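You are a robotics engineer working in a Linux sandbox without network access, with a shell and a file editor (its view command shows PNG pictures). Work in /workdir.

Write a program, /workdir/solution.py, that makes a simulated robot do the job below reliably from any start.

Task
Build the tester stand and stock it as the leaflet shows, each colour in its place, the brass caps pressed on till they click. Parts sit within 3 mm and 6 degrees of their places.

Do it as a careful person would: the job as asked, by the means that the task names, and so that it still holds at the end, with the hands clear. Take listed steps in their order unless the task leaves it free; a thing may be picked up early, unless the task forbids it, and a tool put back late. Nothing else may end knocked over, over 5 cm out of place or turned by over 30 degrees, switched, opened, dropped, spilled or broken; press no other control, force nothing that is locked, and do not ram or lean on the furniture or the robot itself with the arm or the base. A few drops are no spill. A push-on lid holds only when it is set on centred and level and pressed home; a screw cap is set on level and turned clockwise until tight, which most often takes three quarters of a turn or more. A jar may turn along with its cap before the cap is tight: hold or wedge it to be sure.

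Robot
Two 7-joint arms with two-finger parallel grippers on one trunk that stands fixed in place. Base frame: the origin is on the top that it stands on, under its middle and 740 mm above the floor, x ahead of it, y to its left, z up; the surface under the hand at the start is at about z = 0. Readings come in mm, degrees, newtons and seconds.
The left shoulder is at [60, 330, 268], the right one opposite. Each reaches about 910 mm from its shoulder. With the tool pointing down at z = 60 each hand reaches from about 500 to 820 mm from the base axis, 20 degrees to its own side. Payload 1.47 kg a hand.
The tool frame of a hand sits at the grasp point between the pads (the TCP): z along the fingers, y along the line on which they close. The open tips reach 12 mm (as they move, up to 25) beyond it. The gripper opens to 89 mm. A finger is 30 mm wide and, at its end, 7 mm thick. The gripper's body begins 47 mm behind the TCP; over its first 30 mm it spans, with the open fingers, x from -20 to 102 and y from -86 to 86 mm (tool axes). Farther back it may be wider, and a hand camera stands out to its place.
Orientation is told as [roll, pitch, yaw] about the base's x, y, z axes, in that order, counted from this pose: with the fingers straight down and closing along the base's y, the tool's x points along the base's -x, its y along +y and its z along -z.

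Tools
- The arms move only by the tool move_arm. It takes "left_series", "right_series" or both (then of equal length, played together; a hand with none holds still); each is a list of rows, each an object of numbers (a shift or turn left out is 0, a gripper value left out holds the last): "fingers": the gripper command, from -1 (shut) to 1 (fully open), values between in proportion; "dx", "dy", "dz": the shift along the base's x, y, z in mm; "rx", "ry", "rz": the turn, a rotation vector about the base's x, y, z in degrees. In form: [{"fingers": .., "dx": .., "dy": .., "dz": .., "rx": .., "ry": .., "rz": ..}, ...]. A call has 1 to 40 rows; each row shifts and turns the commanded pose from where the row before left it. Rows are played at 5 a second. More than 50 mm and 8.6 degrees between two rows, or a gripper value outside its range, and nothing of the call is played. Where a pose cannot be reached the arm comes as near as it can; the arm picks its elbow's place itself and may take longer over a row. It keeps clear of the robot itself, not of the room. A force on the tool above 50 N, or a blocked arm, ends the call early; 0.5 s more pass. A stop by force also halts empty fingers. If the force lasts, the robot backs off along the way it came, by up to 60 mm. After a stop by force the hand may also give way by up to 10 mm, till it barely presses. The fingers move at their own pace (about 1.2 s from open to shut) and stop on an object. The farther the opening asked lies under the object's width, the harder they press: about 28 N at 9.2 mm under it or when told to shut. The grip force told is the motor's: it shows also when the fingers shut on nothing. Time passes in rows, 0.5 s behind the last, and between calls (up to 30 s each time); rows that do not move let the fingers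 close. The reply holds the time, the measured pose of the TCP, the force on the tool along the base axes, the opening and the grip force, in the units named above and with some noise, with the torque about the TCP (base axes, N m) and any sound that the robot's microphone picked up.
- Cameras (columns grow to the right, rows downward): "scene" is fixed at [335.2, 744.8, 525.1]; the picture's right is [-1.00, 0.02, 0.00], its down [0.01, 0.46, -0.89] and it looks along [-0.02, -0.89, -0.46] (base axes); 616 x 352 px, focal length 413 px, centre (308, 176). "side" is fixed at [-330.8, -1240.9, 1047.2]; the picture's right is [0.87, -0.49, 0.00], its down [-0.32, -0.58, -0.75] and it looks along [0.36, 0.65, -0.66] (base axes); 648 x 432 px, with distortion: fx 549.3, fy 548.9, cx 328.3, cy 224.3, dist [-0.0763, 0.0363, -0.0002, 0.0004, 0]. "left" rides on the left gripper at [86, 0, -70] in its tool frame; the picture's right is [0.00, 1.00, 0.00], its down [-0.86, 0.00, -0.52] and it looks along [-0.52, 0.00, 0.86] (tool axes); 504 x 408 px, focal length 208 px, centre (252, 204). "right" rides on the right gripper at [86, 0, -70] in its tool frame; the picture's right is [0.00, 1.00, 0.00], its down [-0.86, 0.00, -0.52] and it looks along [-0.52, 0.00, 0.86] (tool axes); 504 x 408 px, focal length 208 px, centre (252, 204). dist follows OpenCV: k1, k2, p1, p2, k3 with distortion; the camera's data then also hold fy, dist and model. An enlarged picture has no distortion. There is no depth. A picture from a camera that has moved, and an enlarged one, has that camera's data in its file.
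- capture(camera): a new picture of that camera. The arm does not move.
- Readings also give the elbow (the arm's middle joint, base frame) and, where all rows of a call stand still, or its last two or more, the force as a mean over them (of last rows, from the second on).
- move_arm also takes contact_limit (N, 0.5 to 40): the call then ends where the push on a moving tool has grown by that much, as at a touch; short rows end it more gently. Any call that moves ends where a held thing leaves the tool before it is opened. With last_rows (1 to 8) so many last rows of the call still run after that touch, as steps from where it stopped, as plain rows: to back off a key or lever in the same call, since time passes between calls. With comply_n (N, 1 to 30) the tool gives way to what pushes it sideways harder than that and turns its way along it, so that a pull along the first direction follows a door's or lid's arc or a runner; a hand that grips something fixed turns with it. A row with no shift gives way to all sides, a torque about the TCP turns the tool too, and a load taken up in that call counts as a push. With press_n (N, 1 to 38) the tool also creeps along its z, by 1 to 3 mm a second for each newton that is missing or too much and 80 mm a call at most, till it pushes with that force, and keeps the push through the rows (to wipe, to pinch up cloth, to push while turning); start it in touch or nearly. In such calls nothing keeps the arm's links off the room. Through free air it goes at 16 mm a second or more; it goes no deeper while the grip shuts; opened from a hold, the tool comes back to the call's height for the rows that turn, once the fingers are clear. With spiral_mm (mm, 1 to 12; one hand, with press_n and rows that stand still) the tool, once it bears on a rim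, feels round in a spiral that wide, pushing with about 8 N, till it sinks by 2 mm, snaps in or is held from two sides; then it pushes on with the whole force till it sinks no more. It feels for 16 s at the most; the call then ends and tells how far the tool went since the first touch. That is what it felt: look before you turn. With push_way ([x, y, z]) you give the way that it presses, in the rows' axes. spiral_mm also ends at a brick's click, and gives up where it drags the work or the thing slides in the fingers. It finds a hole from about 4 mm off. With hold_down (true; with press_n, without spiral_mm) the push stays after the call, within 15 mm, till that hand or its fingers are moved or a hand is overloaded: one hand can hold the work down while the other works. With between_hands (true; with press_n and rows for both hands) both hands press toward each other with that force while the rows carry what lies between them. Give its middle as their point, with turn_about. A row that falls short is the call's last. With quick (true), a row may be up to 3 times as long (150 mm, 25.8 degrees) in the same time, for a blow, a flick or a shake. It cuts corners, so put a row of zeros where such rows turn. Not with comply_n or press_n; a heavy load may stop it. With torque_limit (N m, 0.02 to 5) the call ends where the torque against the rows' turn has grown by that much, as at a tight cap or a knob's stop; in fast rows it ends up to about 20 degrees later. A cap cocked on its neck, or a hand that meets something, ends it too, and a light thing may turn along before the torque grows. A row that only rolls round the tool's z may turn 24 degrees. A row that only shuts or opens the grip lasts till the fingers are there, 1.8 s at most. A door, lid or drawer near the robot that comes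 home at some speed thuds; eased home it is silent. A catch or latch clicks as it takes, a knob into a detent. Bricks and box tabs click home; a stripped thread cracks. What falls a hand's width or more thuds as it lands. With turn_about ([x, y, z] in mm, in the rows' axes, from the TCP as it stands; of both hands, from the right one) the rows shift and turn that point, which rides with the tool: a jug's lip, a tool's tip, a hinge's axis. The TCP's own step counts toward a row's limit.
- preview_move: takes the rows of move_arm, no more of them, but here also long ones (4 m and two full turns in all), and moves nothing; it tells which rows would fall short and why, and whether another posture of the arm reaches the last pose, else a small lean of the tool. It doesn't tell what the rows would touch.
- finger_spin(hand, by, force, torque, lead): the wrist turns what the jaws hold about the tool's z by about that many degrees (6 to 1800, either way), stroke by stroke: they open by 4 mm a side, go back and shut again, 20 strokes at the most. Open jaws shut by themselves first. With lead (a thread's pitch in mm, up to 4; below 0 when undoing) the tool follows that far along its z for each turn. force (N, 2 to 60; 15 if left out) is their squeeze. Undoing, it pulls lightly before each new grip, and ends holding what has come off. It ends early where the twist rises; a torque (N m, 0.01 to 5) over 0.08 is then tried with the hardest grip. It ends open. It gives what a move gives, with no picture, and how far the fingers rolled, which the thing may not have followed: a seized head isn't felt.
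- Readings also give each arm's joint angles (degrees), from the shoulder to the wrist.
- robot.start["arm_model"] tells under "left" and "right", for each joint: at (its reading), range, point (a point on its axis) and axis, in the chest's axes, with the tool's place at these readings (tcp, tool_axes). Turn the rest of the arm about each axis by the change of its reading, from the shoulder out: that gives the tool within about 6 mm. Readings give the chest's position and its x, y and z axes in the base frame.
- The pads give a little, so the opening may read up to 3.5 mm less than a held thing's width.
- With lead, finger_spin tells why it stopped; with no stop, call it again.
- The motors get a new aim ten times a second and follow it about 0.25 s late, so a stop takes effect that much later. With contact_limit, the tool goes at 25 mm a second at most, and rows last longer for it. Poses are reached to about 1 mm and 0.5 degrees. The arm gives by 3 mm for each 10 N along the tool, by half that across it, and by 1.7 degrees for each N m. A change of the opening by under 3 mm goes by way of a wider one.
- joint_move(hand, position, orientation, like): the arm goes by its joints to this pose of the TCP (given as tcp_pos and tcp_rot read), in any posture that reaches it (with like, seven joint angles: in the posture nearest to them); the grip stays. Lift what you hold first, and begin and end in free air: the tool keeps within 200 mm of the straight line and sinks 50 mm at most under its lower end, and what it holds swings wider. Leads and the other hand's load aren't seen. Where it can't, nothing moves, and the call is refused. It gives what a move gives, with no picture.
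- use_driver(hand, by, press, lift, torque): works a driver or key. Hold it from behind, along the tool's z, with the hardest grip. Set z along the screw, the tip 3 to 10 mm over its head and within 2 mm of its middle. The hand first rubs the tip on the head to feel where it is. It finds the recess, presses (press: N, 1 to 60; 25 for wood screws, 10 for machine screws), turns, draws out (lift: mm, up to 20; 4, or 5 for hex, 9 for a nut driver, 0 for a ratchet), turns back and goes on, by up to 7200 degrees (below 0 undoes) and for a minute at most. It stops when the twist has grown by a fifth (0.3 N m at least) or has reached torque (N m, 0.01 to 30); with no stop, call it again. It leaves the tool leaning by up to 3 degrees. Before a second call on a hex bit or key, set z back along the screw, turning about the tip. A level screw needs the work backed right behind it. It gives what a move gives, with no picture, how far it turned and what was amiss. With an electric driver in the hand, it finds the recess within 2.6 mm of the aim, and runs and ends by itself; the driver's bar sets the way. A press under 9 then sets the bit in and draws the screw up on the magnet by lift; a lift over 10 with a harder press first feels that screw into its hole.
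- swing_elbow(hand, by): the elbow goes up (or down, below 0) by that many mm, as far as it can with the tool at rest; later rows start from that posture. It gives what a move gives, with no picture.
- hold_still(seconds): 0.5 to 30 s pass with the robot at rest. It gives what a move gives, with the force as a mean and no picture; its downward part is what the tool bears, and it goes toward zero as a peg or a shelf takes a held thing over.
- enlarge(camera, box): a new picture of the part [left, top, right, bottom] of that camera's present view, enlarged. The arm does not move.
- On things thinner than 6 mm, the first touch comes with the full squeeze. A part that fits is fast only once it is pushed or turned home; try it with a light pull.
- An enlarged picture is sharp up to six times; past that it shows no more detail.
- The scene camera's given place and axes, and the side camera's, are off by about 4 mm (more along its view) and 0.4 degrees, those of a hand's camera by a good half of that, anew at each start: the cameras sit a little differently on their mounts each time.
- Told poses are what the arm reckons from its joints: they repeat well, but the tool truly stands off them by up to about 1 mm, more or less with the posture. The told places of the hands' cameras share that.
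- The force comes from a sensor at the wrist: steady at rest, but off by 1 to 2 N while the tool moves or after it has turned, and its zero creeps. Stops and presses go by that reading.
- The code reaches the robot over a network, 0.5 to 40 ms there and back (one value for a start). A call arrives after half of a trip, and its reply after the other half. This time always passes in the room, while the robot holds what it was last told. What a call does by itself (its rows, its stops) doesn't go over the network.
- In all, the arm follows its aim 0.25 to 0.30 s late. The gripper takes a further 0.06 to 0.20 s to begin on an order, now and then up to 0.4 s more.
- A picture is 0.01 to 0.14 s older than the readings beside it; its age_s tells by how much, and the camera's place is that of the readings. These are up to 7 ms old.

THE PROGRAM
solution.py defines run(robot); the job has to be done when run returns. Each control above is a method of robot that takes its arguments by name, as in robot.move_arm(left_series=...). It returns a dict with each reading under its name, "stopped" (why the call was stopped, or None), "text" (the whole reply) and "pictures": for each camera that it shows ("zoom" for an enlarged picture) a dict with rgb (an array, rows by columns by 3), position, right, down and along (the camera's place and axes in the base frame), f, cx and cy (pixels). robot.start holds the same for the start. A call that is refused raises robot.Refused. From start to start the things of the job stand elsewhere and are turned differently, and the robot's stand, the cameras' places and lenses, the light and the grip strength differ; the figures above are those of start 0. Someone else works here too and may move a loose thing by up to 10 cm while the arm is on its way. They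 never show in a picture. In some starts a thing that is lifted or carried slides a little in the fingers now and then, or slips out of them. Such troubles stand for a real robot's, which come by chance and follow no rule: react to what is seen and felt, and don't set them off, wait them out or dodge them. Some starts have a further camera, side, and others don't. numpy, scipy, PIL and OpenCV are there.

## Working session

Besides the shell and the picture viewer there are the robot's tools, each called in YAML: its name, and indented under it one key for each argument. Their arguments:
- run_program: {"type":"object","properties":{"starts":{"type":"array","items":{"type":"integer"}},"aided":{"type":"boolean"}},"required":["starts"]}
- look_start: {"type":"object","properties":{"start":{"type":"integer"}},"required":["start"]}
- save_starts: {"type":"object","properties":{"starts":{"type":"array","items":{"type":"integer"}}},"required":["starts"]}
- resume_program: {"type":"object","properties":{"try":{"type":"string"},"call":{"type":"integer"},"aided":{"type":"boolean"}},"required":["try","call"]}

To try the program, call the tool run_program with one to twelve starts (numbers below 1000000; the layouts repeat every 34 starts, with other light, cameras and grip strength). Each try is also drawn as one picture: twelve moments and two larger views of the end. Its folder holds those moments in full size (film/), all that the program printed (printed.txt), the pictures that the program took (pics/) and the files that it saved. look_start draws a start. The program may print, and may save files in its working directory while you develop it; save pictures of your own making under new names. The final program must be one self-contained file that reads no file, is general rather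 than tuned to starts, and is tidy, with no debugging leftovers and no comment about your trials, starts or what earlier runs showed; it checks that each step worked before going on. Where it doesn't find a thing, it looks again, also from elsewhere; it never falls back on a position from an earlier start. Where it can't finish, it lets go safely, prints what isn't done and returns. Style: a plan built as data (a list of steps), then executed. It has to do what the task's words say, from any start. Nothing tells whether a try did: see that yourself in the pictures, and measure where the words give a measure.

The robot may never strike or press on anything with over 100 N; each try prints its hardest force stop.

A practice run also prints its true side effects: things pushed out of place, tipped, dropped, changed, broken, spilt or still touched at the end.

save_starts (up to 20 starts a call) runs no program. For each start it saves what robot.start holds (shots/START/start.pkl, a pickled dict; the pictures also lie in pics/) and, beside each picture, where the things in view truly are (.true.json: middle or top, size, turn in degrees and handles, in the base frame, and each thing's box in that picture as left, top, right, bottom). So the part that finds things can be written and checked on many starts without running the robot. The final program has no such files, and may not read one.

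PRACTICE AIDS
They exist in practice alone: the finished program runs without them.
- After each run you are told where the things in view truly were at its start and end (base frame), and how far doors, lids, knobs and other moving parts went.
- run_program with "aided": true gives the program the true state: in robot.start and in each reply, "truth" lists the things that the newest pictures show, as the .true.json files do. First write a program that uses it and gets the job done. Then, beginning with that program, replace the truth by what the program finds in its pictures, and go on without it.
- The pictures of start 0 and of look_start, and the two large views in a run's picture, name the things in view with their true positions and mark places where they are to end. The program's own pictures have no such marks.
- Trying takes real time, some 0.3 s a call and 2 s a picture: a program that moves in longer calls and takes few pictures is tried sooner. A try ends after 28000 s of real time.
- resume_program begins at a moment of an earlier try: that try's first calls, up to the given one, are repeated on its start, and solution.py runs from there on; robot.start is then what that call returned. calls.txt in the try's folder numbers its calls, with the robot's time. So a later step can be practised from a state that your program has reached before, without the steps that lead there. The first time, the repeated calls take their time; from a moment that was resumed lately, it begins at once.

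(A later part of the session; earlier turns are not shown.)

run_program:
  starts: [108,111,113,115,116,117,118,119,120,121,136,137]
  aided: true

```text
start 108: the program ran to its end; ended at 1600 s after 859 calls; force stops 0; side effects: none; picture: runs/034_start108/film.png
truly, at the start (base frame, mm): tester stand base middle [274.0, -233.0, 13.0], turned -93.0 degrees; shelf cheek middle [240.0, -495.0, 49.0], turned -90.0 degrees; forked post middle [460.0, -495.0, 120.0], turned -90.0 degrees; shelf cheek middle [325.0, -495.0, 49.0], turned -90.0 degrees; forked post middle [460.0, -440.0, 120.0], turned -90.0 degrees; bottle shelf middle [367.0, -616.0, 19.0], turned 6.0 degrees; header sign middle [345.0, -550.0, 35.0], turned 0.0 degrees; purple serum tester middle [233.0, 51.0, 57.0], turned -100.0 degrees; purple cream tester middle [137.0, 196.0, 20.0], turned 65.0 degrees; purple name plate middle [335.0, -437.0, 26.0], turned -90.0 degrees; pink serum tester middle [98.0, 126.0, 48.0], turned -89.0 degrees; pink cream tester middle [121.0, -29.0, 20.0], turned 167.0 degrees; pink name plate middle [225.0, -437.0, 26.0], turned -90.0 degrees; green serum tester middle [416.0, -166.0, 48.0], turned -36.0 degrees; green cream tester middle [302.0, 29.0, 29.0], turned -22.0 degrees; green name plate middle [390.0, -437.0, 26.0], turned -90.0 degrees
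truly, at the end (base frame, mm): tester stand base middle [274.0, -233.0, 13.0], turned -93.0 degrees; shelf cheek middle [292.0, -366.0, 50.0], turned -93.0 degrees; forked post middle [337.0, -347.0, 121.0], turned -93.0 degrees; shelf cheek middle [308.0, -103.0, 50.0], turned -93.0 degrees; forked post middle [350.0, -126.0, 121.0], turned 87.0 degrees; bottle shelf middle [300.0, -235.0, 80.0], turned 87.0 degrees; header sign middle [344.0, -237.0, 192.0], turned -93.0 degrees; purple serum tester middle [306.0, -142.0, 123.0], turned 88.0 degrees; purple cream tester middle [247.0, -138.0, 30.0], turned -92.0 degrees; purple name plate middle [207.0, -136.0, 27.0], turned -93.0 degrees; pink serum tester middle [302.0, -204.0, 123.0], turned -55.0 degrees; pink cream tester middle [244.0, -200.0, 30.0], turned -46.0 degrees; pink name plate middle [204.0, -197.0, 27.0], turned 86.0 degrees; green serum tester middle [299.0, -265.0, 123.0], turned -5.0 degrees; green cream tester middle [241.0, -262.0, 30.0], turned -65.0 degrees; green name plate middle [200.0, -260.0, 27.0], turned 87.0 degrees
77 cheek at +132 mm: the cheek slipped out of the fingers
198 green serum bottle at +31 mm: the green serum bottle slipped out of the fingers
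301 purple cream jar at -93 mm: the purple cream jar has moved
306 purple cream jar at -93 mm: the purple cream jar has moved
361 green cream jar at +31 mm: the green cream jar slipped out of the fingers
482 green name plate at +31 mm: the green name plate slipped out of the fingers
691 brass cap at +110 mm: the brass cap slipped out of the fingers
699 brass cap at +110 mm: there is no way to take the part
704 brass cap at +110 mm: there is no way to take the part
728 brass cap at +110 mm: there is no way to take the part
733 brass cap at +110 mm: there is no way to take the part
738 brass cap at +110 mm: there is no way to take the part
765 brass cap at +110 mm: there is no way to take the part
776 brass cap at +110 mm: there is no way to take the part
789 brass cap at +110 mm: there is no way to take the part
818 brass cap at +110 mm: there is no way to take the part
825 brass cap at +110 mm: there is no way to take the part
830 brass cap at +110 mm: there is no way to take the part
854 brass cap at +110 mm: there is no way to take the part
859 brass cap at +110 mm: there is no way to take the part
859 Not done: brass cap at +110 mm

start 111: the program ran to its end; ended at 1304 s after 775 calls; force stops 0; side effects: none; picture: runs/034_start111/film.png
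truly, at the start (base frame, mm): tester stand base middle [276.0, -108.0, 13.0], turned -90.0 degrees; shelf cheek middle [240.0, -395.0, 49.0], turned -90.0 degrees; forked post middle [460.0, -395.0, 120.0], turned -90.0 degrees; shelf cheek middle [325.0, -395.0, 49.0], turned -90.0 degrees; forked post middle [460.0, -340.0, 120.0], turned -90.0 degrees; bottle shelf middle [311.0, -556.0, 17.0], turned 10.0 degrees; header sign middle [345.0, -450.0, 35.0], turned 0.0 degrees; purple serum tester middle [542.0, -120.0, 48.0], turned -170.0 degrees; purple cream tester middle [276.0, 359.0, 20.0], turned 49.0 degrees; purple name plate middle [335.0, -337.0, 26.0], turned -90.0 degrees; pink serum tester middle [364.0, 369.0, 15.0], turned -175.0 degrees; pink cream tester middle [46.0, 88.0, 20.0], turned -21.0 degrees; pink name plate middle [225.0, -337.0, 26.0], turned -90.0 degrees; green serum tester middle [317.0, 205.0, 57.0], turned -65.0 degrees; green cream tester middle [439.0, 20.0, 20.0], turned -129.0 degrees; green name plate middle [390.0, -337.0, 26.0], turned -90.0 degrees
truly, at the end (base frame, mm): tester stand base middle [276.0, -108.0, 13.0], turned -90.0 degrees; shelf cheek middle [301.0, -240.0, 50.0], turned 90.0 degrees; forked post middle [347.0, 1.0, 121.0], turned -90.0 degrees; shelf cheek middle [303.0, 23.0, 50.0], turned 90.0 degrees; forked post middle [345.0, -218.0, 121.0], turned 90.0 degrees; bottle shelf middle [302.0, -108.0, 80.0], turned 90.0 degrees; header sign middle [346.0, -109.0, 192.0], turned 90.0 degrees; purple serum tester middle [303.0, -16.0, 123.0], turned -102.0 degrees; purple cream tester middle [245.0, -14.0, 30.0], turned -56.0 degrees; purple name plate middle [204.0, -14.0, 27.0], turned 90.0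 degrees; pink serum tester middle [302.0, -77.0, 123.0], turned -116.0 degrees; pink cream tester middle [243.0, -77.0, 30.0], turned 136.0 degrees; pink name plate middle [204.0, -77.0, 27.0], turned 90.0 degrees; green serum tester middle [302.0, -139.0, 123.0], turned 58.0 degrees; green cream tester middle [244.0, -139.0, 30.0], turned 94.0 degrees; green name plate middle [203.0, -138.0, 27.0], turned -91.0 degrees
130 cheek at -132 mm: the cheek does not go in
224 shelf at +0 mm: the shelf slipped out of the fingers
419 green cream jar at +31 mm: the green cream jar slipped out of the fingers
553 green name plate at +31 mm: the green name plate slipped out of the fingers
672 header sign at +0 mm: the header sign slipped out of the fingers
775 The stand is built and stocked.

start 113: the program ran to its end; ended at 1737 s after 1022 calls; force stops 0; side effects: none; picture: runs/034_start113/film.png
truly, at the start (base frame, mm): tester stand base middle [506.0, -273.0, 13.0], turned -9.0 degrees; shelf cheek middle [237.0, -498.0, 49.0], turned -89.0 degrees; forked post middle [457.0, -494.0, 120.0], turned -89.0 degrees; shelf cheek middle [322.0, -497.0, 49.0], turned -89.0 degrees; forked post middle [456.0, -439.0, 120.0], turned -89.0 degrees; bottle shelf middle [240.0, -691.0, 15.0], turned -28.0 degrees; header sign middle [343.0, -551.0, 35.0], turned 1.0 degrees; purple serum tester middle [396.0, 86.0, 57.0], turned 14.0 degrees; purple cream tester middle [147.0, 81.0, 20.0], turned -19.0 degrees; purple name plate middle [331.0, -438.0, 26.0], turned -89.0 degrees; pink serum tester middle [485.0, 172.0, 43.0], turned -24.0 degrees; pink cream tester middle [154.0, -131.0, 20.0], turned -139.0 degrees; pink name plate middle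 [221.0, -441.0, 26.0], turned -89.0 degrees; green serum tester middle [249.0, 138.0, 57.0], turned -123.0 degrees; green cream tester middle [364.0, 140.0, 29.0], turned 12.0 degrees; green name plate middle [386.0, -437.0, 26.0], turned -89.0 degrees
truly, at the end (base frame, mm): tester stand base middle [506.0, -273.0, 13.0], turned -9.0 degrees; shelf cheek middle [641.0, -269.0, 50.0], turned -9.0 degrees; forked post middle [409.0, -187.0, 121.0], turned -9.0 degrees; shelf cheek middle [380.0, -227.0, 50.0], turned -9.0 degrees; forked post middle [626.0, -222.0, 121.0], turned -9.0 degrees; bottle shelf middle [511.0, -248.0, 80.0], turned 171.0 degrees; header sign middle [518.0, -204.0, 192.0], turned 171.0 degrees; purple serum tester middle [420.0, -233.0, 123.0], turned -22.0 degrees; purple cream tester middle [409.0, -290.0, 30.0], turned 96.0 degrees; purple name plate middle [403.0, -330.0, 27.0], turned -9.0 degrees; pink serum tester middle [481.0, -243.0, 123.0], turned -121.0 degrees; pink cream tester middle [471.0, -299.0, 30.0], turned 37.0 degrees; pink name plate middle [465.0, -340.0, 27.0], turned -9.0 degrees; green serum tester middle [541.0, -253.0, 123.0], turned 96.0 degrees; green cream tester middle [532.0, -310.0, 30.0], turned -116.0 degrees; green name plate middle [526.0, -350.0, 27.0], turned -9.0 degrees
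81 cheek at +132 mm: the cheek slipped out of the fingers
114 cheek at +132 mm: the cheek is not where it was
220 pink serum bottle at -31 mm: the hand does not get down to the pink serum bottle
564 yellow name plate at +93 mm: the yellow name plate slipped out of the fingers
663 forked post at -110 mm: the forked post slipped out of the fingers
720 forked post at +110 mm: the right hand does not get hold of the forked post
736 forked post at +110 mm: the forked post has moved
752 forked post at +110 mm: the forked post has moved
786 forked post at +110 mm: the forked post has moved
802 forked post at +110 mm: the forked post has moved
815 forked post at +110 mm: there is no way to take the part
834 forked post at +110 mm: the part or the base is not found
881 header sign at +0 mm: the header sign slipped out of the fingers
1022 The stand is built and stocked.

start 115: the program ran to its end; ended at 1630 s after 965 calls; force stops 0; side effects: none; picture: runs/034_start115/film.png
truly, at the start (base frame, mm): tester stand base middle [280.0, -120.0, 13.0], turned -90.0 degrees; shelf cheek middle [240.0, -395.0, 49.0], turned -90.0 degrees; forked post middle [460.0, -395.0, 120.0], turned -90.0 degrees; shelf cheek middle [325.0, -395.0, 49.0], turned -90.0 degrees; forked post middle [460.0, -340.0, 120.0], turned -90.0 degrees; bottle shelf middle [222.0, -618.0, 10.0], turned 167.0 degrees; header sign middle [345.0, -450.0, 35.0], turned 0.0 degrees; purple serum tester middle [448.0, -35.0, 48.0], turned -140.0 degrees; purple cream tester middle [271.0, 316.0, 25.0], turned -169.0 degrees; purple name plate middle [335.0, -337.0, 26.0], turned -90.0 degrees; pink serum tester middle [360.0, 281.0, 57.0], turned -26.0 degrees; pink cream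 tester middle [381.0, 355.0, 20.0], turned -22.0 degrees; pink name plate middle [225.0, -337.0, 26.0], turned -90.0 degrees; green serum tester middle [237.0, 200.0, 57.0], turned -26.0 degrees; green cream tester middle [131.0, 125.0, 20.0], turned 148.0 degrees; green name plate middle [390.0, -337.0, 26.0], turned -90.0 degrees
truly, at the end (base frame, mm): tester stand base middle [280.0, -120.0, 13.0], turned -90.0 degrees; shelf cheek middle [307.0, -252.0, 50.0], turned 90.0 degrees; forked post middle [350.0, -230.0, 121.0], turned 90.0 degrees; shelf cheek middle [306.0, 12.0, 50.0], turned -90.0 degrees; forked post middle [350.0, -10.0, 121.0], turned 90.0 degrees; bottle shelf middle [307.0, -119.0, 80.0], turned 90.0 degrees; header sign middle [350.0, -120.0, 192.0], turned 90.0 degrees; purple serum tester middle [307.0, -26.0, 123.0], turned -121.0 degrees; purple cream tester middle [249.0, -27.0, 30.0], turned 36.0 degrees; purple name plate middle [208.0, -27.0, 27.0], turned 90.0 degrees; pink serum tester middle [307.0, -88.0, 123.0], turned -179.0 degrees; pink cream tester middle [248.0, -89.0, 30.0], turned 169.0 degrees; pink name plate middle [208.0, -88.0, 27.0], turned 90.0 degrees; green serum tester middle [307.0, -150.0, 123.0], turned 145.0 degrees; green cream tester middle [248.0, -151.0, 30.0], turned 27.0 degrees; green name plate middle [208.0, -150.0, 27.0], turned -90.0 degrees
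103 shelf at +0 mm: the shelf slipped out of the fingers
374 pink name plate at -31 mm: the pink name plate slipped out of the fingers
471 forked post at -110 mm: the forked post slipped out of the fingers
515 forked post at +110 mm: the forked post is not where it was
558 header sign at +0 mm: the header sign slipped out of the fingers
676 header sign at +0 mm: the header sign does not go in
836 header sign at +0 mm: the header sign does not go in
965 The stand is built and stocked.

start 116: the program ran to its end; ended at 2151 s after 1350 calls; force stops 0; side effects: none; picture: runs/034_start116/film.png
truly, at the start (base frame, mm): tester stand base middle [265.0, -124.0, 13.0], turned -92.0 degrees; shelf cheek middle [240.0, -395.0, 49.0], turned -90.0 degrees; forked post middle [460.0, -395.0, 120.0], turned -90.0 degrees; shelf cheek middle [325.0, -395.0, 49.0], turned -90.0 degrees; forked post middle [460.0, -340.0, 120.0], turned -90.0 degrees; bottle shelf middle [406.0, -556.0, 17.0], turned 172.0 degrees; header sign middle [345.0, -450.0, 35.0], turned 0.0 degrees; purple serum tester middle [362.0, 354.0, 48.0], turned -124.0 degrees; purple cream tester middle [412.0, 175.0, 29.0], turned -117.0 degrees; purple name plate middle [335.0, -337.0, 26.0], turned -90.0 degrees; pink serum tester middle [353.0, 252.0, 57.0], turned -122.0 degrees; pink cream tester middle [333.0, 127.0, 29.0], turned -97.0 degrees; pink name plate middle [225.0, -337.0, 26.0], turned -90.0 degrees; green serum tester middle [119.0, 209.0, 48.0], turned -31.0 degrees; green cream tester middle [249.0, 367.0, 20.0], turned -136.0 degrees; green name plate middle [390.0, -337.0, 26.0], turned -90.0 degrees
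truly, at the end (base frame, mm): tester stand base middle [265.0, -124.0, 13.0], turned -92.0 degrees; shelf cheek middle [297.0, 7.0, 50.0], turned 88.0 degrees; forked post middle [340.0, -17.0, 121.0], turned 88.0 degrees; shelf cheek middle [286.0, -257.0, 50.0], turned 88.0 degrees; forked post middle [331.0, -236.0, 121.0], turned 88.0 degrees; bottle shelf middle [292.0, -125.0, 80.0], turned -92.0 degrees; header sign middle [458.0, -183.0, 26.0], turned 45.0 degrees; purple serum tester middle [296.0, -33.0, 123.0], turned -72.0 degrees; purple cream tester middle [237.0, -29.0, 30.0], turned -36.0 degrees; purple name plate middle [197.0, -29.0, 27.0], turned 88.0 degrees; pink serum tester middle [293.0, -95.0, 123.0], turned 167.0 degrees; pink cream tester middle [234.0, -92.0, 30.0], turned 21.0 degrees; pink name plate middle [195.0, -90.0, 27.0], turned 88.0 degrees; green serum tester middle [291.0, -156.0, 123.0], turned 58.0 degrees; green cream tester middle [232.0, -154.0, 30.0], turned -8.0 degrees; yellow serum tester middle [288.0, -218.0, 123.0], turned 135.0 degrees
55 cheek at -132 mm: the cheek slipped out of the fingers
255 yellow serum bottle at +93 mm: the yellow serum bottle slipped out of the fingers
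558 header sign at +0 mm: the header sign slipped out of the fingers
574 header sign at +0 mm: the header sign has moved
581 purple cream jar at -93 mm: the purple cream jar has moved
611 pink cream jar at -31 mm: the hand does not get down to the pink cream jar
868 header sign at +0 mm: the header sign does not go in
1112 header sign at +0 mm: the header sign does not go in
1335 header sign at +0 mm: the header sign does not go in
1351 CAPPED

start 117: the program ran to its end; ended at 834 s after 280 calls; force stops 0; side effects: none; picture: runs/034_start117/film.png
truly, at the start (base frame, mm): tester stand base middle [280.0, -20.0, 13.0], turned -90.0 degrees; shelf cheek middle [240.0, -295.0, 49.0], turned -90.0 degrees; forked post middle [460.0, -295.0, 120.0], turned -90.0 degrees; shelf cheek middle [325.0, -295.0, 49.0], turned -90.0 degrees; forked post middle [460.0, -240.0, 120.0], turned -90.0 degrees; bottle shelf middle [420.0, -447.0, 19.0], turned -160.0 degrees; header sign middle [345.0, -350.0, 35.0], turned 0.0 degrees; purple serum tester middle [117.0, 95.0, 48.0], turned 15.0 degrees; purple cream tester middle [327.0, 355.0, 29.0], turned -110.0 degrees; purple name plate middle [335.0, -237.0, 26.0], turned -90.0 degrees; pink serum tester middle [410.0, 247.0, 57.0], turned 117.0 degrees; pink cream tester middle [146.0, 274.0, 20.0], turned -89.0 degrees; pink name plate middle [225.0, -237.0, 26.0], turned -90.0 degrees; green serum tester middle [425.0, -31.0, 48.0], turned 133.0 degrees; green cream tester middle [318.0, 226.0, 29.0], turned -124.0 degrees; green name plate middle [390.0, -237.0, 26.0], turned -90.0 degrees
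truly, at the end (base frame, mm): tester stand base middle [280.0, -20.0, 13.0], turned -90.0 degrees; shelf cheek middle [163.0, -298.0, 28.0], turned -103.0 degrees; forked post middle [460.0, -295.0, 120.0], turned -90.0 degrees; shelf cheek middle [306.0, 112.0, 50.0], turned 90.0 degrees; forked post middle [460.0, -240.0, 120.0], turned -90.0 degrees; bottle shelf middle [420.0, -447.0, 19.0], turned -160.0 degrees; header sign middle [345.0, -350.0, 35.0], turned 0.0 degrees; purple serum tester middle [117.0, 95.0, 48.0], turned 15.0 degrees; purple cream tester middle [327.0, 355.0, 29.0], turned -110.0 degrees; purple name plate middle [335.0, -237.0, 26.0], turned -90.0 degrees; pink serum tester middle [410.0, 247.0, 57.0], turned 117.0 degrees; pink cream tester middle [146.0, 274.0, 20.0], turned -89.0 degrees; pink name plate middle [225.0, -237.0, 26.0], turned -90.0 degrees; green serum tester middle [425.0, -31.0, 48.0], turned 133.0 degrees; green cream tester middle [318.0, 226.0, 29.0], turned -124.0 degrees; green name plate middle [390.0, -237.0, 26.0], turned -90.0 degrees
76 cheek at +132 mm: the cheek slipped out of the fingers
88 cheek at +132 mm: there is no way to take the part
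98 cheek at +132 mm: there is no way to take the part
127 cheek at +132 mm: there is no way to take the part
137 cheek at +132 mm: there is no way to take the part
147 cheek at +132 mm: there is no way to take the part
174 cheek at +132 mm: there is no way to take the part
184 cheek at +132 mm: there is no way to take the part
194 cheek at +132 mm: there is no way to take the part
221 cheek at +132 mm: there is no way to take the part
231 cheek at +132 mm: there is no way to take the part
241 cheek at +132 mm: there is no way to take the part
267 cheek at +132 mm: there is no way to take the part
277 cheek at +132 mm: there is no way to take the part
280 Not done: cheek at +132 mm; shelf at +0 mm; purple serum bottle at -93 mm; pink serum bottle at -31 mm; green serum bottle at +31 mm; yellow serum bottle at +93 mm; purple cream jar at -93 mm; pink cream jar at -31 mm; green cream jar at +31 mm; yellow cream jar at +93 mm; purple name plate at -93 mm; pink name plate at -31 mm; green name plate at +31 mm; yellow name plate at +93 mm; forked post at -110 mm; forked post at +110 mm; header sign at +0 mm; brass cap at -110 mm; brass cap at +110 mm

start 118: the program ran to its end; ended at 1106 s after 682 calls; force stops 0; side effects: none; picture: runs/034_start118/film.png
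truly, at the start (base frame, mm): tester stand base middle [276.0, -86.0, 13.0], turned -90.0 degrees; shelf cheek middle [240.0, -345.0, 49.0], turned -90.0 degrees; forked post middle [460.0, -345.0, 120.0], turned -90.0 degrees; shelf cheek middle [325.0, -345.0, 49.0], turned -90.0 degrees; forked post middle [460.0, -290.0, 120.0], turned -90.0 degrees; bottle shelf middle [288.0, -453.0, 19.0], turned -178.0 degrees; header sign middle [345.0, -400.0, 35.0], turned 0.0 degrees; purple serum tester middle [130.0, 113.0, 48.0], turned -82.0 degrees; purple cream tester middle [157.0, 283.0, 20.0], turned 36.0 degrees; purple name plate middle [335.0, -287.0, 26.0], turned -90.0 degrees; pink serum tester middle [209.0, 155.0, 57.0], turned -134.0 degrees; pink cream tester middle [294.0, 471.0, 20.0], turned 12.0 degrees; pink name plate middle [225.0, -287.0, 26.0], turned -90.0 degrees; green serum tester middle [428.0, -183.0, 48.0], turned 148.0 degrees; green cream tester middle [108.0, 51.0, 20.0], turned -164.0 degrees; green name plate middle [390.0, -287.0, 26.0], turned -90.0 degrees
truly, at the end (base frame, mm): tester stand base middle [276.0, -86.0, 13.0], turned -90.0 degrees; shelf cheek middle [302.0, 46.0, 50.0], turned -90.0 degrees; forked post middle [346.0, -196.0, 121.0], turned 90.0 degrees; shelf cheek middle [302.0, -218.0, 50.0], turned 90.0 degrees; forked post middle [346.0, 25.0, 121.0], turned 90.0 degrees; bottle shelf middle [303.0, -86.0, 80.0], turned 90.0 degrees; header sign middle [346.0, -85.0, 192.0], turned -90.0 degrees; purple serum tester middle [303.0, 7.0, 123.0], turned -57.0 degrees; purple cream tester middle [244.0, 7.0, 30.0], turned -104.0 degrees; purple name plate middle [203.0, 7.0, 27.0], turned -90.0 degrees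; pink serum tester middle [303.0, -55.0, 123.0], turned -95.0 degrees; pink cream tester middle [243.0, -54.0, 30.0], turned -163.0 degrees; pink name plate middle [204.0, -55.0, 27.0], turned 90.0 degrees; green serum tester middle [303.0, -117.0, 123.0], turned 27.0 degrees; green cream tester middle [243.0, -117.0, 30.0], turned 35.0 degrees; green name plate middle [204.0, -117.0, 27.0], turned -90.0 degrees
57 cheek at -132 mm: the cheek slipped out of the fingers
128 shelf at +0 mm: the shelf slipped out of the fingers
423 yellow name plate at +93 mm: the yellow name plate slipped out of the fingers
522 header sign at +0 mm: the header sign slipped out of the fingers
682 The stand is built and stocked.

start 119: the program ran to its end; ended at 1162 s after 704 calls; force stops 0; side effects: none; picture: runs/034_start119/film.png
truly, at the start (base frame, mm): tester stand base middle [433.0, -158.0, 13.0], turned -177.0 degrees; shelf cheek middle [256.0, -404.0, 49.0], turned -87.0 degrees; forked post middle [476.0, -393.0, 120.0], turned -87.0 degrees; shelf cheek middle [341.0, -399.0, 49.0], turned -87.0 degrees; forked post middle [473.0, -338.0, 120.0], turned -87.0 degrees; bottle shelf middle [416.0, -553.0, 18.0], turned -161.0 degrees; header sign middle [363.0, -453.0, 35.0], turned 3.0 degrees; purple serum tester middle [302.0, 10.0, 48.0], turned 180.0 degrees; purple cream tester middle [433.0, 261.0, 29.0], turned -128.0 degrees; purple name plate middle [348.0, -341.0, 26.0], turned -87.0 degrees; pink serum tester middle [141.0, 140.0, 48.0], turned 74.0 degrees; pink cream tester middle [9.0, -101.0, 20.0], turned -13.0 degrees; pink name plate middle [238.0, -346.0, 26.0], turned -87.0 degrees; green serum tester middle [127.0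, -2.0, 48.0], turned -5.0 degrees; green cream tester middle [439.0, 52.0, 25.0], turned 157.0 degrees; green name plate middle [403.0, -338.0, 26.0], turned -87.0 degrees
truly, at the end (base frame, mm): tester stand base middle [433.0, -158.0, 13.0], turned -177.0 degrees; shelf cheek middle [303.0, -191.0, 50.0], turned 3.0 degrees; forked post middle [327.0, -235.0, 121.0], turned -177.0 degrees; shelf cheek middle [566.0, -176.0, 50.0], turned -177.0 degrees; forked post middle [547.0, -221.0, 121.0], turned 3.0 degrees; bottle shelf middle [435.0, -184.0, 80.0], turned 3.0 degrees; header sign middle [437.0, -227.0, 192.0], turned -176.0 degrees; purple serum tester middle [529.0, -178.0, 123.0], turned -143.0 degrees; purple cream tester middle [524.0, -120.0, 30.0], turned 108.0 degrees; purple name plate middle [522.0, -80.0, 27.0], turned -177.0 degrees; pink serum tester middle [466.0, -182.0, 123.0], turned 48.0 degrees; pink cream tester middle [462.0, -124.0, 30.0], turned 93.0 degrees; pink name plate middle [460.0, -84.0, 27.0], turned 3.0 degrees; green serum tester middle [403.0, -186.0, 123.0], turned -101.0 degrees; green cream tester middle [400.0, -128.0, 30.0], turned 168.0 degrees; green name plate middle [398.0, -88.0, 27.0], turned -177.0 degrees
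79 cheek at +132 mm: the cheek slipped out of the fingers
224 yellow serum bottle at +93 mm: the yellow serum bottle slipped out of the fingers
342 yellow cream jar at +93 mm: the yellow cream jar slipped out of the fingers
419 pink name plate at -31 mm: the pink name plate slipped out of the fingers
557 forked post at -110 mm: the forked post slipped out of the fingers
704 The stand is built and stocked.

start 120: the program ran to its end; ended at 1054 s after 652 calls; force stops 0; side effects: none; picture: runs/034_start120/film.png
truly, at the start (base frame, mm): tester stand base middle [282.0, -124.0, 13.0], turned -84.0 degrees; shelf cheek middle [240.0, -395.0, 49.0], turned -90.0 degrees; forked post middle [460.0, -395.0, 120.0], turned -90.0 degrees; shelf cheek middle [325.0, -395.0, 49.0], turned -90.0 degrees; forked post middle [460.0, -340.0, 120.0], turned -90.0 degrees; bottle shelf middle [349.0, -598.0, 16.0], turned 25.0 degrees; header sign middle [345.0, -450.0, 35.0], turned 0.0 degrees; purple serum tester middle [488.0, -152.0, 48.0], turned 77.0 degrees; purple cream tester middle [401.0, 146.0, 29.0], turned 92.0 degrees; purple name plate middle [335.0, -337.0, 26.0], turned -90.0 degrees; pink serum tester middle [374.0, 243.0, 57.0], turned -57.0 degrees; pink cream tester middle [137.0, -72.0, 20.0], turned -6.0 degrees; pink name plate middle [225.0, -337.0, 26.0], turned -90.0 degrees; green serum tester middle [370.0, 83.0, 57.0], turned 167.0 degrees; green cream tester middle [439.0, -38.0, 20.0], turned 51.0 degrees; green name plate middle [390.0, -337.0, 26.0], turned -90.0 degrees
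truly, at the end (base frame, mm): tester stand base middle [282.0, -124.0, 13.0], turned -84.0 degrees; shelf cheek middle [322.0, -253.0, 50.0], turned -84.0 degrees; forked post middle [363.0, -226.0, 121.0], turned 96.0 degrees; shelf cheek middle [295.0, 10.0, 50.0], turned -84.0 degrees; forked post middle [340.0, -8.0, 121.0], turned 96.0 degrees; bottle shelf middle [309.0, -121.0, 80.0], turned 96.0 degrees; header sign middle [351.0, -117.0, 192.0], turned -84.0 degrees; purple serum tester middle [299.0, -28.0, 123.0], turned 56.0 degrees; purple cream tester middle [241.0, -35.0, 30.0], turned -109.0 degrees; purple name plate middle [201.0, -38.0, 27.0], turned 96.0 degrees; pink serum tester middle [305.0, -90.0, 123.0], turned 78.0 degrees; pink cream tester middle [247.0, -97.0, 30.0], turned -143.0 degrees; pink name plate middle [208.0, -101.0, 27.0], turned 96.0 degrees; green serum tester middle [312.0, -151.0, 123.0], turned -175.0 degrees; green cream tester middle [254.0, -158.0, 30.0], turned 156.0 degrees; green name plate middle [214.0, -162.0, 27.0], turned -84.0 degrees
100 shelf at +0 mm: the shelf slipped out of the fingers
368 pink name plate at -31 mm: the pink name plate slipped out of the fingers
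457 forked post at -110 mm: the forked post slipped out of the fingers
524 header sign at +0 mm: the header sign slipped out of the fingers
579 brass cap at -110 mm: the brass cap slipped out of the fingers
652 The stand is built and stocked.

start 121: the program ran to its end; ended at 977 s after 336 calls; force stops 0; side effects: none; picture: runs/034_start121/film.png
truly, at the start (base frame, mm): tester stand base middle [280.0, -20.0, 13.0], turned -90.0 degrees; shelf cheek middle [240.0, -295.0, 49.0], turned -90.0 degrees; forked post middle [460.0, -295.0, 120.0], turned -90.0 degrees; shelf cheek middle [325.0, -295.0, 49.0], turned -90.0 degrees; forked post middle [460.0, -240.0, 120.0], turned -90.0 degrees; bottle shelf middle [427.0, -464.0, 17.0], turned -10.0 degrees; header sign middle [345.0, -350.0, 35.0], turned 0.0 degrees; purple serum tester middle [102.0, 164.0, 48.0], turned 121.0 degrees; purple cream tester middle [297.0, 229.0, 29.0], turned -40.0 degrees; purple name plate middle [335.0, -237.0, 26.0], turned -90.0 degrees; pink serum tester middle [409.0, 255.0, 57.0], turned -174.0 degrees; pink cream tester middle [121.0, -61.0, 20.0], turned 67.0 degrees; pink name plate middle [225.0, -237.0, 26.0], turned -90.0 degrees; green serum tester middle [184.0, 446.0, 48.0], turned 81.0 degrees; green cream tester middle [218.0, 189.0, 29.0], turned -59.0 degrees; green name plate middle [390.0, -237.0, 26.0], turned -90.0 degrees
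truly, at the end (base frame, mm): tester stand base middle [280.0, -20.0, 13.0], turned -90.0 degrees; shelf cheek middle [171.0, -297.0, 30.0], turned -90.0 degrees; forked post middle [460.0, -295.0, 120.0], turned -90.0 degrees; shelf cheek middle [306.0, 112.0, 50.0], turned 90.0 degrees; forked post middle [460.0, -240.0, 120.0], turned -90.0 degrees; bottle shelf middle [427.0, -464.0, 17.0], turned -10.0 degrees; header sign middle [345.0, -350.0, 35.0], turned 0.0 degrees; purple serum tester middle [102.0, 164.0, 48.0], turned 121.0 degrees; purple cream tester middle [297.0, 229.0, 29.0], turned -40.0 degrees; purple name plate middle [335.0, -237.0, 26.0], turned -90.0 degrees; pink serum tester middle [409.0, 255.0, 57.0], turned -174.0 degrees; pink cream tester middle [121.0, -61.0, 20.0], turned 67.0 degrees; pink name plate middle [225.0, -237.0, 26.0], turned -90.0 degrees; green serum tester middle [184.0, 446.0, 48.0], turned 81.0 degrees; green cream tester middle [218.0, 189.0, 29.0], turned -59.0 degrees; green name plate middle [390.0, -237.0, 26.0], turned -90.0 degrees
77 cheek at +132 mm: the cheek slipped out of the fingers
99 cheek at +132 mm: the cheek is not where it was
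119 cheek at +132 mm: the cheek is not where it was
147 cheek at +132 mm: the part or the base is not found
159 cheek at +132 mm: the cheek is not where it was
179 cheek at +132 mm: the cheek is not where it was
209 cheek at +132 mm: the cheek is not where it was
221 cheek at +132 mm: the cheek is not where it was
233 cheek at +132 mm: the cheek is not where it was
261 cheek at +132 mm: the cheek is not where it was
273 cheek at +132 mm: the cheek is not where it was
285 cheek at +132 mm: the cheek is not where it was
313 cheek at +132 mm: the cheek is not where it was
325 cheek at +132 mm: the cheek is not where it was
336 Not done: cheek at +132 mm; shelf at +0 mm; purple serum bottle at -93 mm; pink serum bottle at -31 mm; green serum bottle at +31 mm; yellow serum bottle at +93 mm; purple cream jar at -93 mm; pink cream jar at -31 mm; green cream jar at +31 mm; yellow cream jar at +93 mm; purple name plate at -93 mm; pink name plate at -31 mm; green name plate at +31 mm; yellow name plate at +93 mm; forked post at -110 mm; forked post at +110 mm; header sign at +0 mm; brass cap at -110 mm; brass cap at +110 mm

start 136: the program ran to its end; ended at 1419 s after 893 calls; force stops 0; side effects: none; picture: runs/034_start136/film.png
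truly, at the start (base frame, mm): tester stand base middle [292.0, -267.0, 13.0], turned -7.0 degrees; shelf cheek middle [235.0, -494.0, 49.0], turned -91.0 degrees; forked post middle [455.0, -499.0, 120.0], turned -91.0 degrees; shelf cheek middle [320.0, -496.0, 49.0], turned -91.0 degrees; forked post middle [456.0, -444.0, 120.0], turned -91.0 degrees; bottle shelf middle [274.0, -683.0, 16.0], turned 28.0 degrees; header sign middle [339.0, -551.0, 35.0], turned -1.0 degrees; purple serum tester middle [267.0, 249.0, 48.0], turned 44.0 degrees; purple cream tester middle [311.0, -96.0, 20.0], turned 43.0 degrees; purple name plate middle [331.0, -438.0, 26.0], turned -91.0 degrees; pink serum tester middle [337.0, 105.0, 57.0], turned -32.0 degrees; pink cream tester middle [261.0, -15.0, 29.0], turned -43.0 degrees; pink name plate middle [221.0, -435.0, 26.0], turned -91.0 degrees; green serum tester middle [442.0, -114.0, 48.0], turned 42.0 degrees; green cream tester middle [405.0, 253.0, 20.0], turned 35.0 degrees; green name plate middle [386.0, -439.0, 26.0], turned -91.0 degrees
truly, at the end (base frame, mm): tester stand base middle [292.0, -267.0, 13.0], turned -7.0 degrees; shelf cheek middle [164.0, -225.0, 50.0], turned -7.0 degrees; forked post middle [409.0, -210.0, 121.0], turned 173.0 degrees; shelf cheek middle [426.0, -256.0, 50.0], turned -7.0 degrees; forked post middle [190.0, -185.0, 121.0], turned -7.0 degrees; bottle shelf middle [296.0, -240.0, 80.0], turned 173.0 degrees; header sign middle [299.0, -197.0, 192.0], turned 173.0 degrees; purple serum tester middle [203.0, -230.0, 123.0], turned 98.0 degrees; purple cream tester middle [196.0, -287.0, 30.0], turned -23.0 degrees; purple name plate middle [192.0, -328.0, 27.0], turned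 -7.0 degrees; pink serum tester middle [265.0, -236.0, 123.0], turned 14.0 degrees; pink cream tester middle [258.0, -295.0, 30.0], turned -106.0 degrees; pink name plate middle [253.0, -335.0, 27.0], turned -7.0 degrees; green serum tester middle [326.0, -244.0, 123.0], turned 147.0 degrees; green cream tester middle [319.0, -302.0, 30.0], turned 46.0 degrees; green name plate middle [315.0, -342.0, 27.0], turned -6.0 degrees
116 shelf at +0 mm: the shelf slipped out of the fingers
183 pink serum bottle at -31 mm: the pink serum bottle slipped out of the fingers
392 pink name plate at -31 mm: the pink name plate slipped out of the fingers
803 brass cap at +110 mm: the brass cap slipped out of the fingers
825 brass cap at +110 mm: the brass cap is not where it was
893 The stand is built and stocked.

start 137: the program ran to its end; ended at 1282 s after 761 calls; force stops 0; side effects: none; picture: runs/034_start137/film.png
truly, at the start (base frame, mm): tester stand base middle [280.0, -220.0, 13.0], turned -90.0 degrees; shelf cheek middle [240.0, -495.0, 49.0], turned -90.0 degrees; forked post middle [460.0, -495.0, 120.0], turned -90.0 degrees; shelf cheek middle [325.0, -495.0, 49.0], turned -90.0 degrees; forked post middle [460.0, -440.0, 120.0], turned -90.0 degrees; bottle shelf middle [402.0, -681.0, 16.0], turned 14.0 degrees; header sign middle [345.0, -550.0, 35.0], turned 0.0 degrees; purple serum tester middle [117.0, 65.0, 48.0], turned -59.0 degrees; purple cream tester middle [142.0, -38.0, 20.0], turned 125.0 degrees; purple name plate middle [335.0, -437.0, 26.0], turned -90.0 degrees; pink serum tester middle [330.0, 288.0, 48.0], turned -73.0 degrees; pink cream tester middle [406.0, -26.0, 29.0], turned -19.0 degrees; pink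 name plate middle [225.0, -437.0, 26.0], turned -90.0 degrees; green serum tester middle [66.0, -88.0, 48.0], turned 1.0 degrees; green cream tester middle [347.0, 157.0, 29.0], turned -104.0 degrees; green name plate middle [390.0, -437.0, 26.0], turned -90.0 degrees
truly, at the end (base frame, mm): tester stand base middle [280.0, -220.0, 13.0], turned -90.0 degrees; shelf cheek middle [306.0, -352.0, 50.0], turned -90.0 degrees; forked post middle [350.0, -330.0, 121.0], turned -90.0 degrees; shelf cheek middle [306.0, -88.0, 50.0], turned -90.0 degrees; forked post middle [350.0, -110.0, 121.0], turned -90.0 degrees; bottle shelf middle [307.0, -220.0, 80.0], turned 90.0 degrees; header sign middle [350.0, -220.0, 192.0], turned -90.0 degrees; purple serum tester middle [307.0, -127.0, 123.0], turned 84.0 degrees; purple cream tester middle [248.0, -127.0, 30.0], turned 165.0 degrees; purple name plate middle [208.0, -127.0, 27.0], turned -90.0 degrees; pink serum tester middle [307.0, -189.0, 123.0], turned -64.0 degrees; pink cream tester middle [248.0, -189.0, 30.0], turned 157.0 degrees; pink name plate middle [208.0, -189.0, 27.0], turned -90.0 degrees; green serum tester middle [307.0, -251.0, 123.0], turned 75.0 degrees; green cream tester middle [249.0, -251.0, 30.0], turned 47.0 degrees; green name plate middle [208.0, -251.0, 27.0], turned -90.0 degrees
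79 cheek at +132 mm: the cheek slipped out of the fingers
125 shelf at +0 mm: the shelf slipped out of the fingers
144 shelf at +0 mm: the shelf slipped out of the fingers
164 shelf at +0 mm: the shelf slipped out of the fingers
499 yellow name plate at +93 mm: the yellow name plate slipped out of the fingers
569 forked post at +110 mm: the forked post slipped out of the fingers
610 header sign at +0 mm: the header sign slipped out of the fingers
657 brass cap at -110 mm: the brass cap slipped out of the fingers
703 brass cap at +110 mm: the brass cap slipped out of the fingers
761 The stand is built and stocked.
```

```bash
cd /workdir; G='##|DROP|PICK|EXAMINED|DRAG|HANDOVER|SINK|STOPPED'; echo == 117; grep -E "$G" runs/034_start117/log.txt | cut -c1-150 | head -12; echo == 121; grep -E "$G" runs/034_start121/log.txt | cut -c1-150 | head -14;  awk '$1>=77 && $1<=100' runs/034_start121/log.txt | grep -E "fit cheek|search|PICK|play|swing" | cut -c1-170 | tail -32; echo == 108; awk '$1>=670 && $1<770' runs/034_start108/log.txt | grep -E "$G" | cut -c1-150
```

```text
== 117
  43   99 PICK cheek [ 324. -296.   49.] tilt 0 left 0.4 w50 lean 0 to [306. 112.  50.] tilt 0
  60  131 SINK cheek at -132 mm True proud 0.7 calls 3 at [ 0.6 -0.4  0.7  0.1 -0.1  0.3]
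  64  134 PICK cheek [ 239. -296.   49.] tilt 0 right 1.8 w50 lean 30 to [ 305. -152.   50.] tilt 0
  74  152 DROP cheek [ 240. -296.  100.]
  76  155 ## cheek at +132 mm: the cheek slipped out of the fingers
  88  180 EXAMINED cheek ([162.0, -300.0, 29.0], 100)
  88  180 ## cheek at +132 mm: there is no way to take the part
  98  215 EXAMINED cheek ([162.0, -300.0, 28.0], 100)
  98  215 ## cheek at +132 mm: there is no way to take the part
 127  301 EXAMINED cheek ([162.0, -299.0, 28.0], 99)
 127  301 ## cheek at +132 mm: there is no way to take the part
 137  336 EXAMINED cheek ([162.0, -300.0, 28.0], 100)
== 121
  43  103 PICK cheek [ 325. -296.   49.] tilt 0 left 0.4 w50 lean 0 to [307. 112.  50.] tilt 0
  61  134 SINK cheek at -132 mm True proud 0.3 calls 3 at [ 0.1 -0.1  0.3 -0.1 -0.  -0. ]
  65  137 PICK cheek [ 240. -295.   49.] tilt 0 right 1.8 w50 lean 30 to [ 306. -153.   50.] tilt 0
  75  155 DROP cheek [ 239. -295.   99.]
  77  158 ## cheek at +132 mm: the cheek slipped out of the fingers
  97  207 EXAMINED cheek ([171.0, -297.0, 31.0], 110)
  97  207 PICK cheek [ 171. -297.   31.] tilt 110 right 6.6 w12 lean -135 to [ 460. -105.   25.] tilt 89
  99  223 ## cheek at +132 mm: the cheek is not where it was
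 117  266 EXAMINED cheek ([171.0, -297.0, 31.0], 110)
 117  266 PICK cheek [ 171. -297.   31.] tilt 109 right 7.2 w12 lean -135 to [ 460. -105.   25.] tilt 89
 119  281 ## cheek at +132 mm: the cheek is not where it was
 147  343 ## cheek at +132 mm: the part or the base is not found
 157  379 EXAMINED cheek ([171.0, -297.0, 31.0], 110)
 157  379 PICK cheek [ 171. -297.   31.] tilt 109 right 8.0 w12 lean -135 to [ 460. -105.   25.] tilt 89
  88  182   swing r [3, -56, 0, 168, 0, 68, 48] [ 268. -323.  170.] dq 1
  89  182   fit cheek [83, 85, 87, 89] 14/82 n492  [ 1.7 -1.   0.2 -0.9  2.   1.9] BAD
  89  182   fit cheek [83, 85, 87, 89] 16/91 n470  [ 0.7 -0.8  0.7  0.2  1.5  1.8] BAD
  89  182   fit cheek [83, 85, 87, 89] 14/92 n407  [-0.5 -2.2  0.1  2.7  0.6  1.9] BAD
  89  182   search cheek ('47/89 n405', [189.0, -297.0, 37.0], 72) 
  89  182   fit cheek [83, 85, 87, 89] 45/91 n589 STILL [ 0.2  0.   0.1 -0.   0.   0.1] 
  89  182   fit cheek [83, 85, 87, 89] 45/91 n589 LOOSE [ 0.3  0.   0.2 -0.   0.   0.1] 
  89  182   fit cheek [83, 85, 87, 89] 63/51 n13 STILL [-0.4  0.  -0.   0.   0.  -0.3] 
  89  182   fit cheek [83, 85, 87, 89] 45/91 n589 STILL [ 0.1  0.   0.  -0.   0.   0. ] 
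  90  195   swing r [21, -70, 0, 167, 0, 83, -24] [ 217. -269.  207.] dq 0
  92  198   swing r [4, -70, -2, 157, -1, 93, -131] [ 218. -325.  267.] dq 1
  94  204   swing r [19, -67, 1, 156, 1, 91, 154] [ 218. -269.  267.] dq 2
  96  207   swing r [2, -73, 0, 168, 0, 86, 47] [ 217. -326.  207.] dq 1
  97  207   fit cheek [91, 93, 95, 97] 43/90 n571 STILL [ 0.2  0.3  0.2 -0.   0.   0.2] 
  97  207   fit cheek [91, 93, 95, 97] 43/90 n571 LOOSE [ 0.2  0.3  0.2 -0.   0.1  0.2] 
  97  207   fit cheek [91, 93, 95, 97] 12/84 n459  [ 0.   0.9  1.6 -0.2 -1.3 -1.6] BAD
  97  207   fit cheek [91, 93, 95, 97] 18/93 n530  [-4.  -7.1 -1.4  0.8  0.5 -0.4] BAD
  97  207   fit cheek [91, 93, 95, 97] 15/91 n118  [-0.2 -2.9 -0.3  1.   0.1  0.6] BAD
  97  207   search cheek ('57/81 n422', [171.0, -297.0, 31.0], 110) 
  97  207   fit cheek [91, 93, 95, 97] 46/87 n441  [-0.3  0.  -0.2 -0.   0.2  0. ] 
  97  207   fit cheek [91, 93, 95, 97] 38/85 n414  [-5.7  0.  -1.6 -0.  -0.7  0.2] 
  97  207   fit cheek [91, 93, 95, 97] 60/81 n424  [-0.  -0.  -0.   0.  -0.1 -0. ] 
  97  207   fit cheek [91, 93, 95, 97] 33/85 n506  [ 0.6 -0.   0.  -0.   1.1  0. ] 
  97  207   fit cheek [91, 93, 95, 97] 58/81 n481 STILL [ 0.  0. -0.  0. -0.  0.] 
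  97  207   fit cheek [91, 93, 95, 97] 57/81 n482 LOOSE [ 0.3  0.   0.1 -0.   1.4  0. ] 
  97  207   fit cheek [91, 93, 95, 97] 0/0 n0 STILL [-0.  0.  0.  0.  0.  0.] BAD
  97  207   fit cheek [91, 93, 95, 97] 58/81 n481 STILL [ 0. -0. -0.  0. -0.  0.] 
  97  207 PICK cheek [ 171. -297.   31.] tilt 110 right 6.6 w12 lean -135 to [ 460. -105.   25.] tilt 89
  98  223   swing r [6, -46, 3, 168, 5, 84, 6] [ 179. -297.  141.] dq 0
  99  223   fit cheek [99] 63/2 n65 STILL [ 0.1 -0.3 -0.1  0.  -0.  -0.1] BAD
  99  223   fit cheek [99] 30/60 n107 LOOSE [ -3.   -4.1  -0.8   4.6  -7.  -11.4] 
 100  224   play r 1 [0. 0. 0. 0. 0. 0.] w88.9 F [0.6 0.2 0. ] err [ 0.1 -0.1 -0.2  0.1  0.   0.1] moved [ 0.3 -0.1  0.2] 
== 108
 675 1145 SINK brass cap at -110 mm True proud 0.1 calls 9 at [-0.9  1.   0.  -0.2  0.1  0. ]
 679 1147 PICK brass cap [  -2. -123.    7.] tilt 0 right 1.8 w23.2 lean 8 to [ 337. -347.  229.] tilt 0
 689 1165 DROP brass cap [ 244. -144.  221.]
 691 1167 ## brass cap at +110 mm: the brass cap slipped out of the fingers
 699 1181 EXAMINED brass cap ([64.0, -264.0, 12.0], 90)
 699 1181 ## brass cap at +110 mm: there is no way to take the part
 704 1198 EXAMINED brass cap ([63.0, -264.0, 12.0], 90)
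 704 1198 ## brass cap at +110 mm: there is no way to take the part
 728 1252 EXAMINED brass cap ([63.0, -264.0, 12.0], 90)
 728 1252 ## brass cap at +110 mm: there is no way to take the part
 733 1272 EXAMINED brass cap ([64.0, -264.0, 12.0], 90)
 733 1272 ## brass cap at +110 mm: there is no way to take the part
 738 1290 EXAMINED brass cap ([64.0, -264.0, 12.0], 90)
 738 1290 ## brass cap at +110 mm: there is no way to take the part
 765 1356 EXAMINED brass cap ([506.0, 92.0, 21.0], 110)
 765 1356 ## brass cap at +110 mm: there is no way to take the part
```

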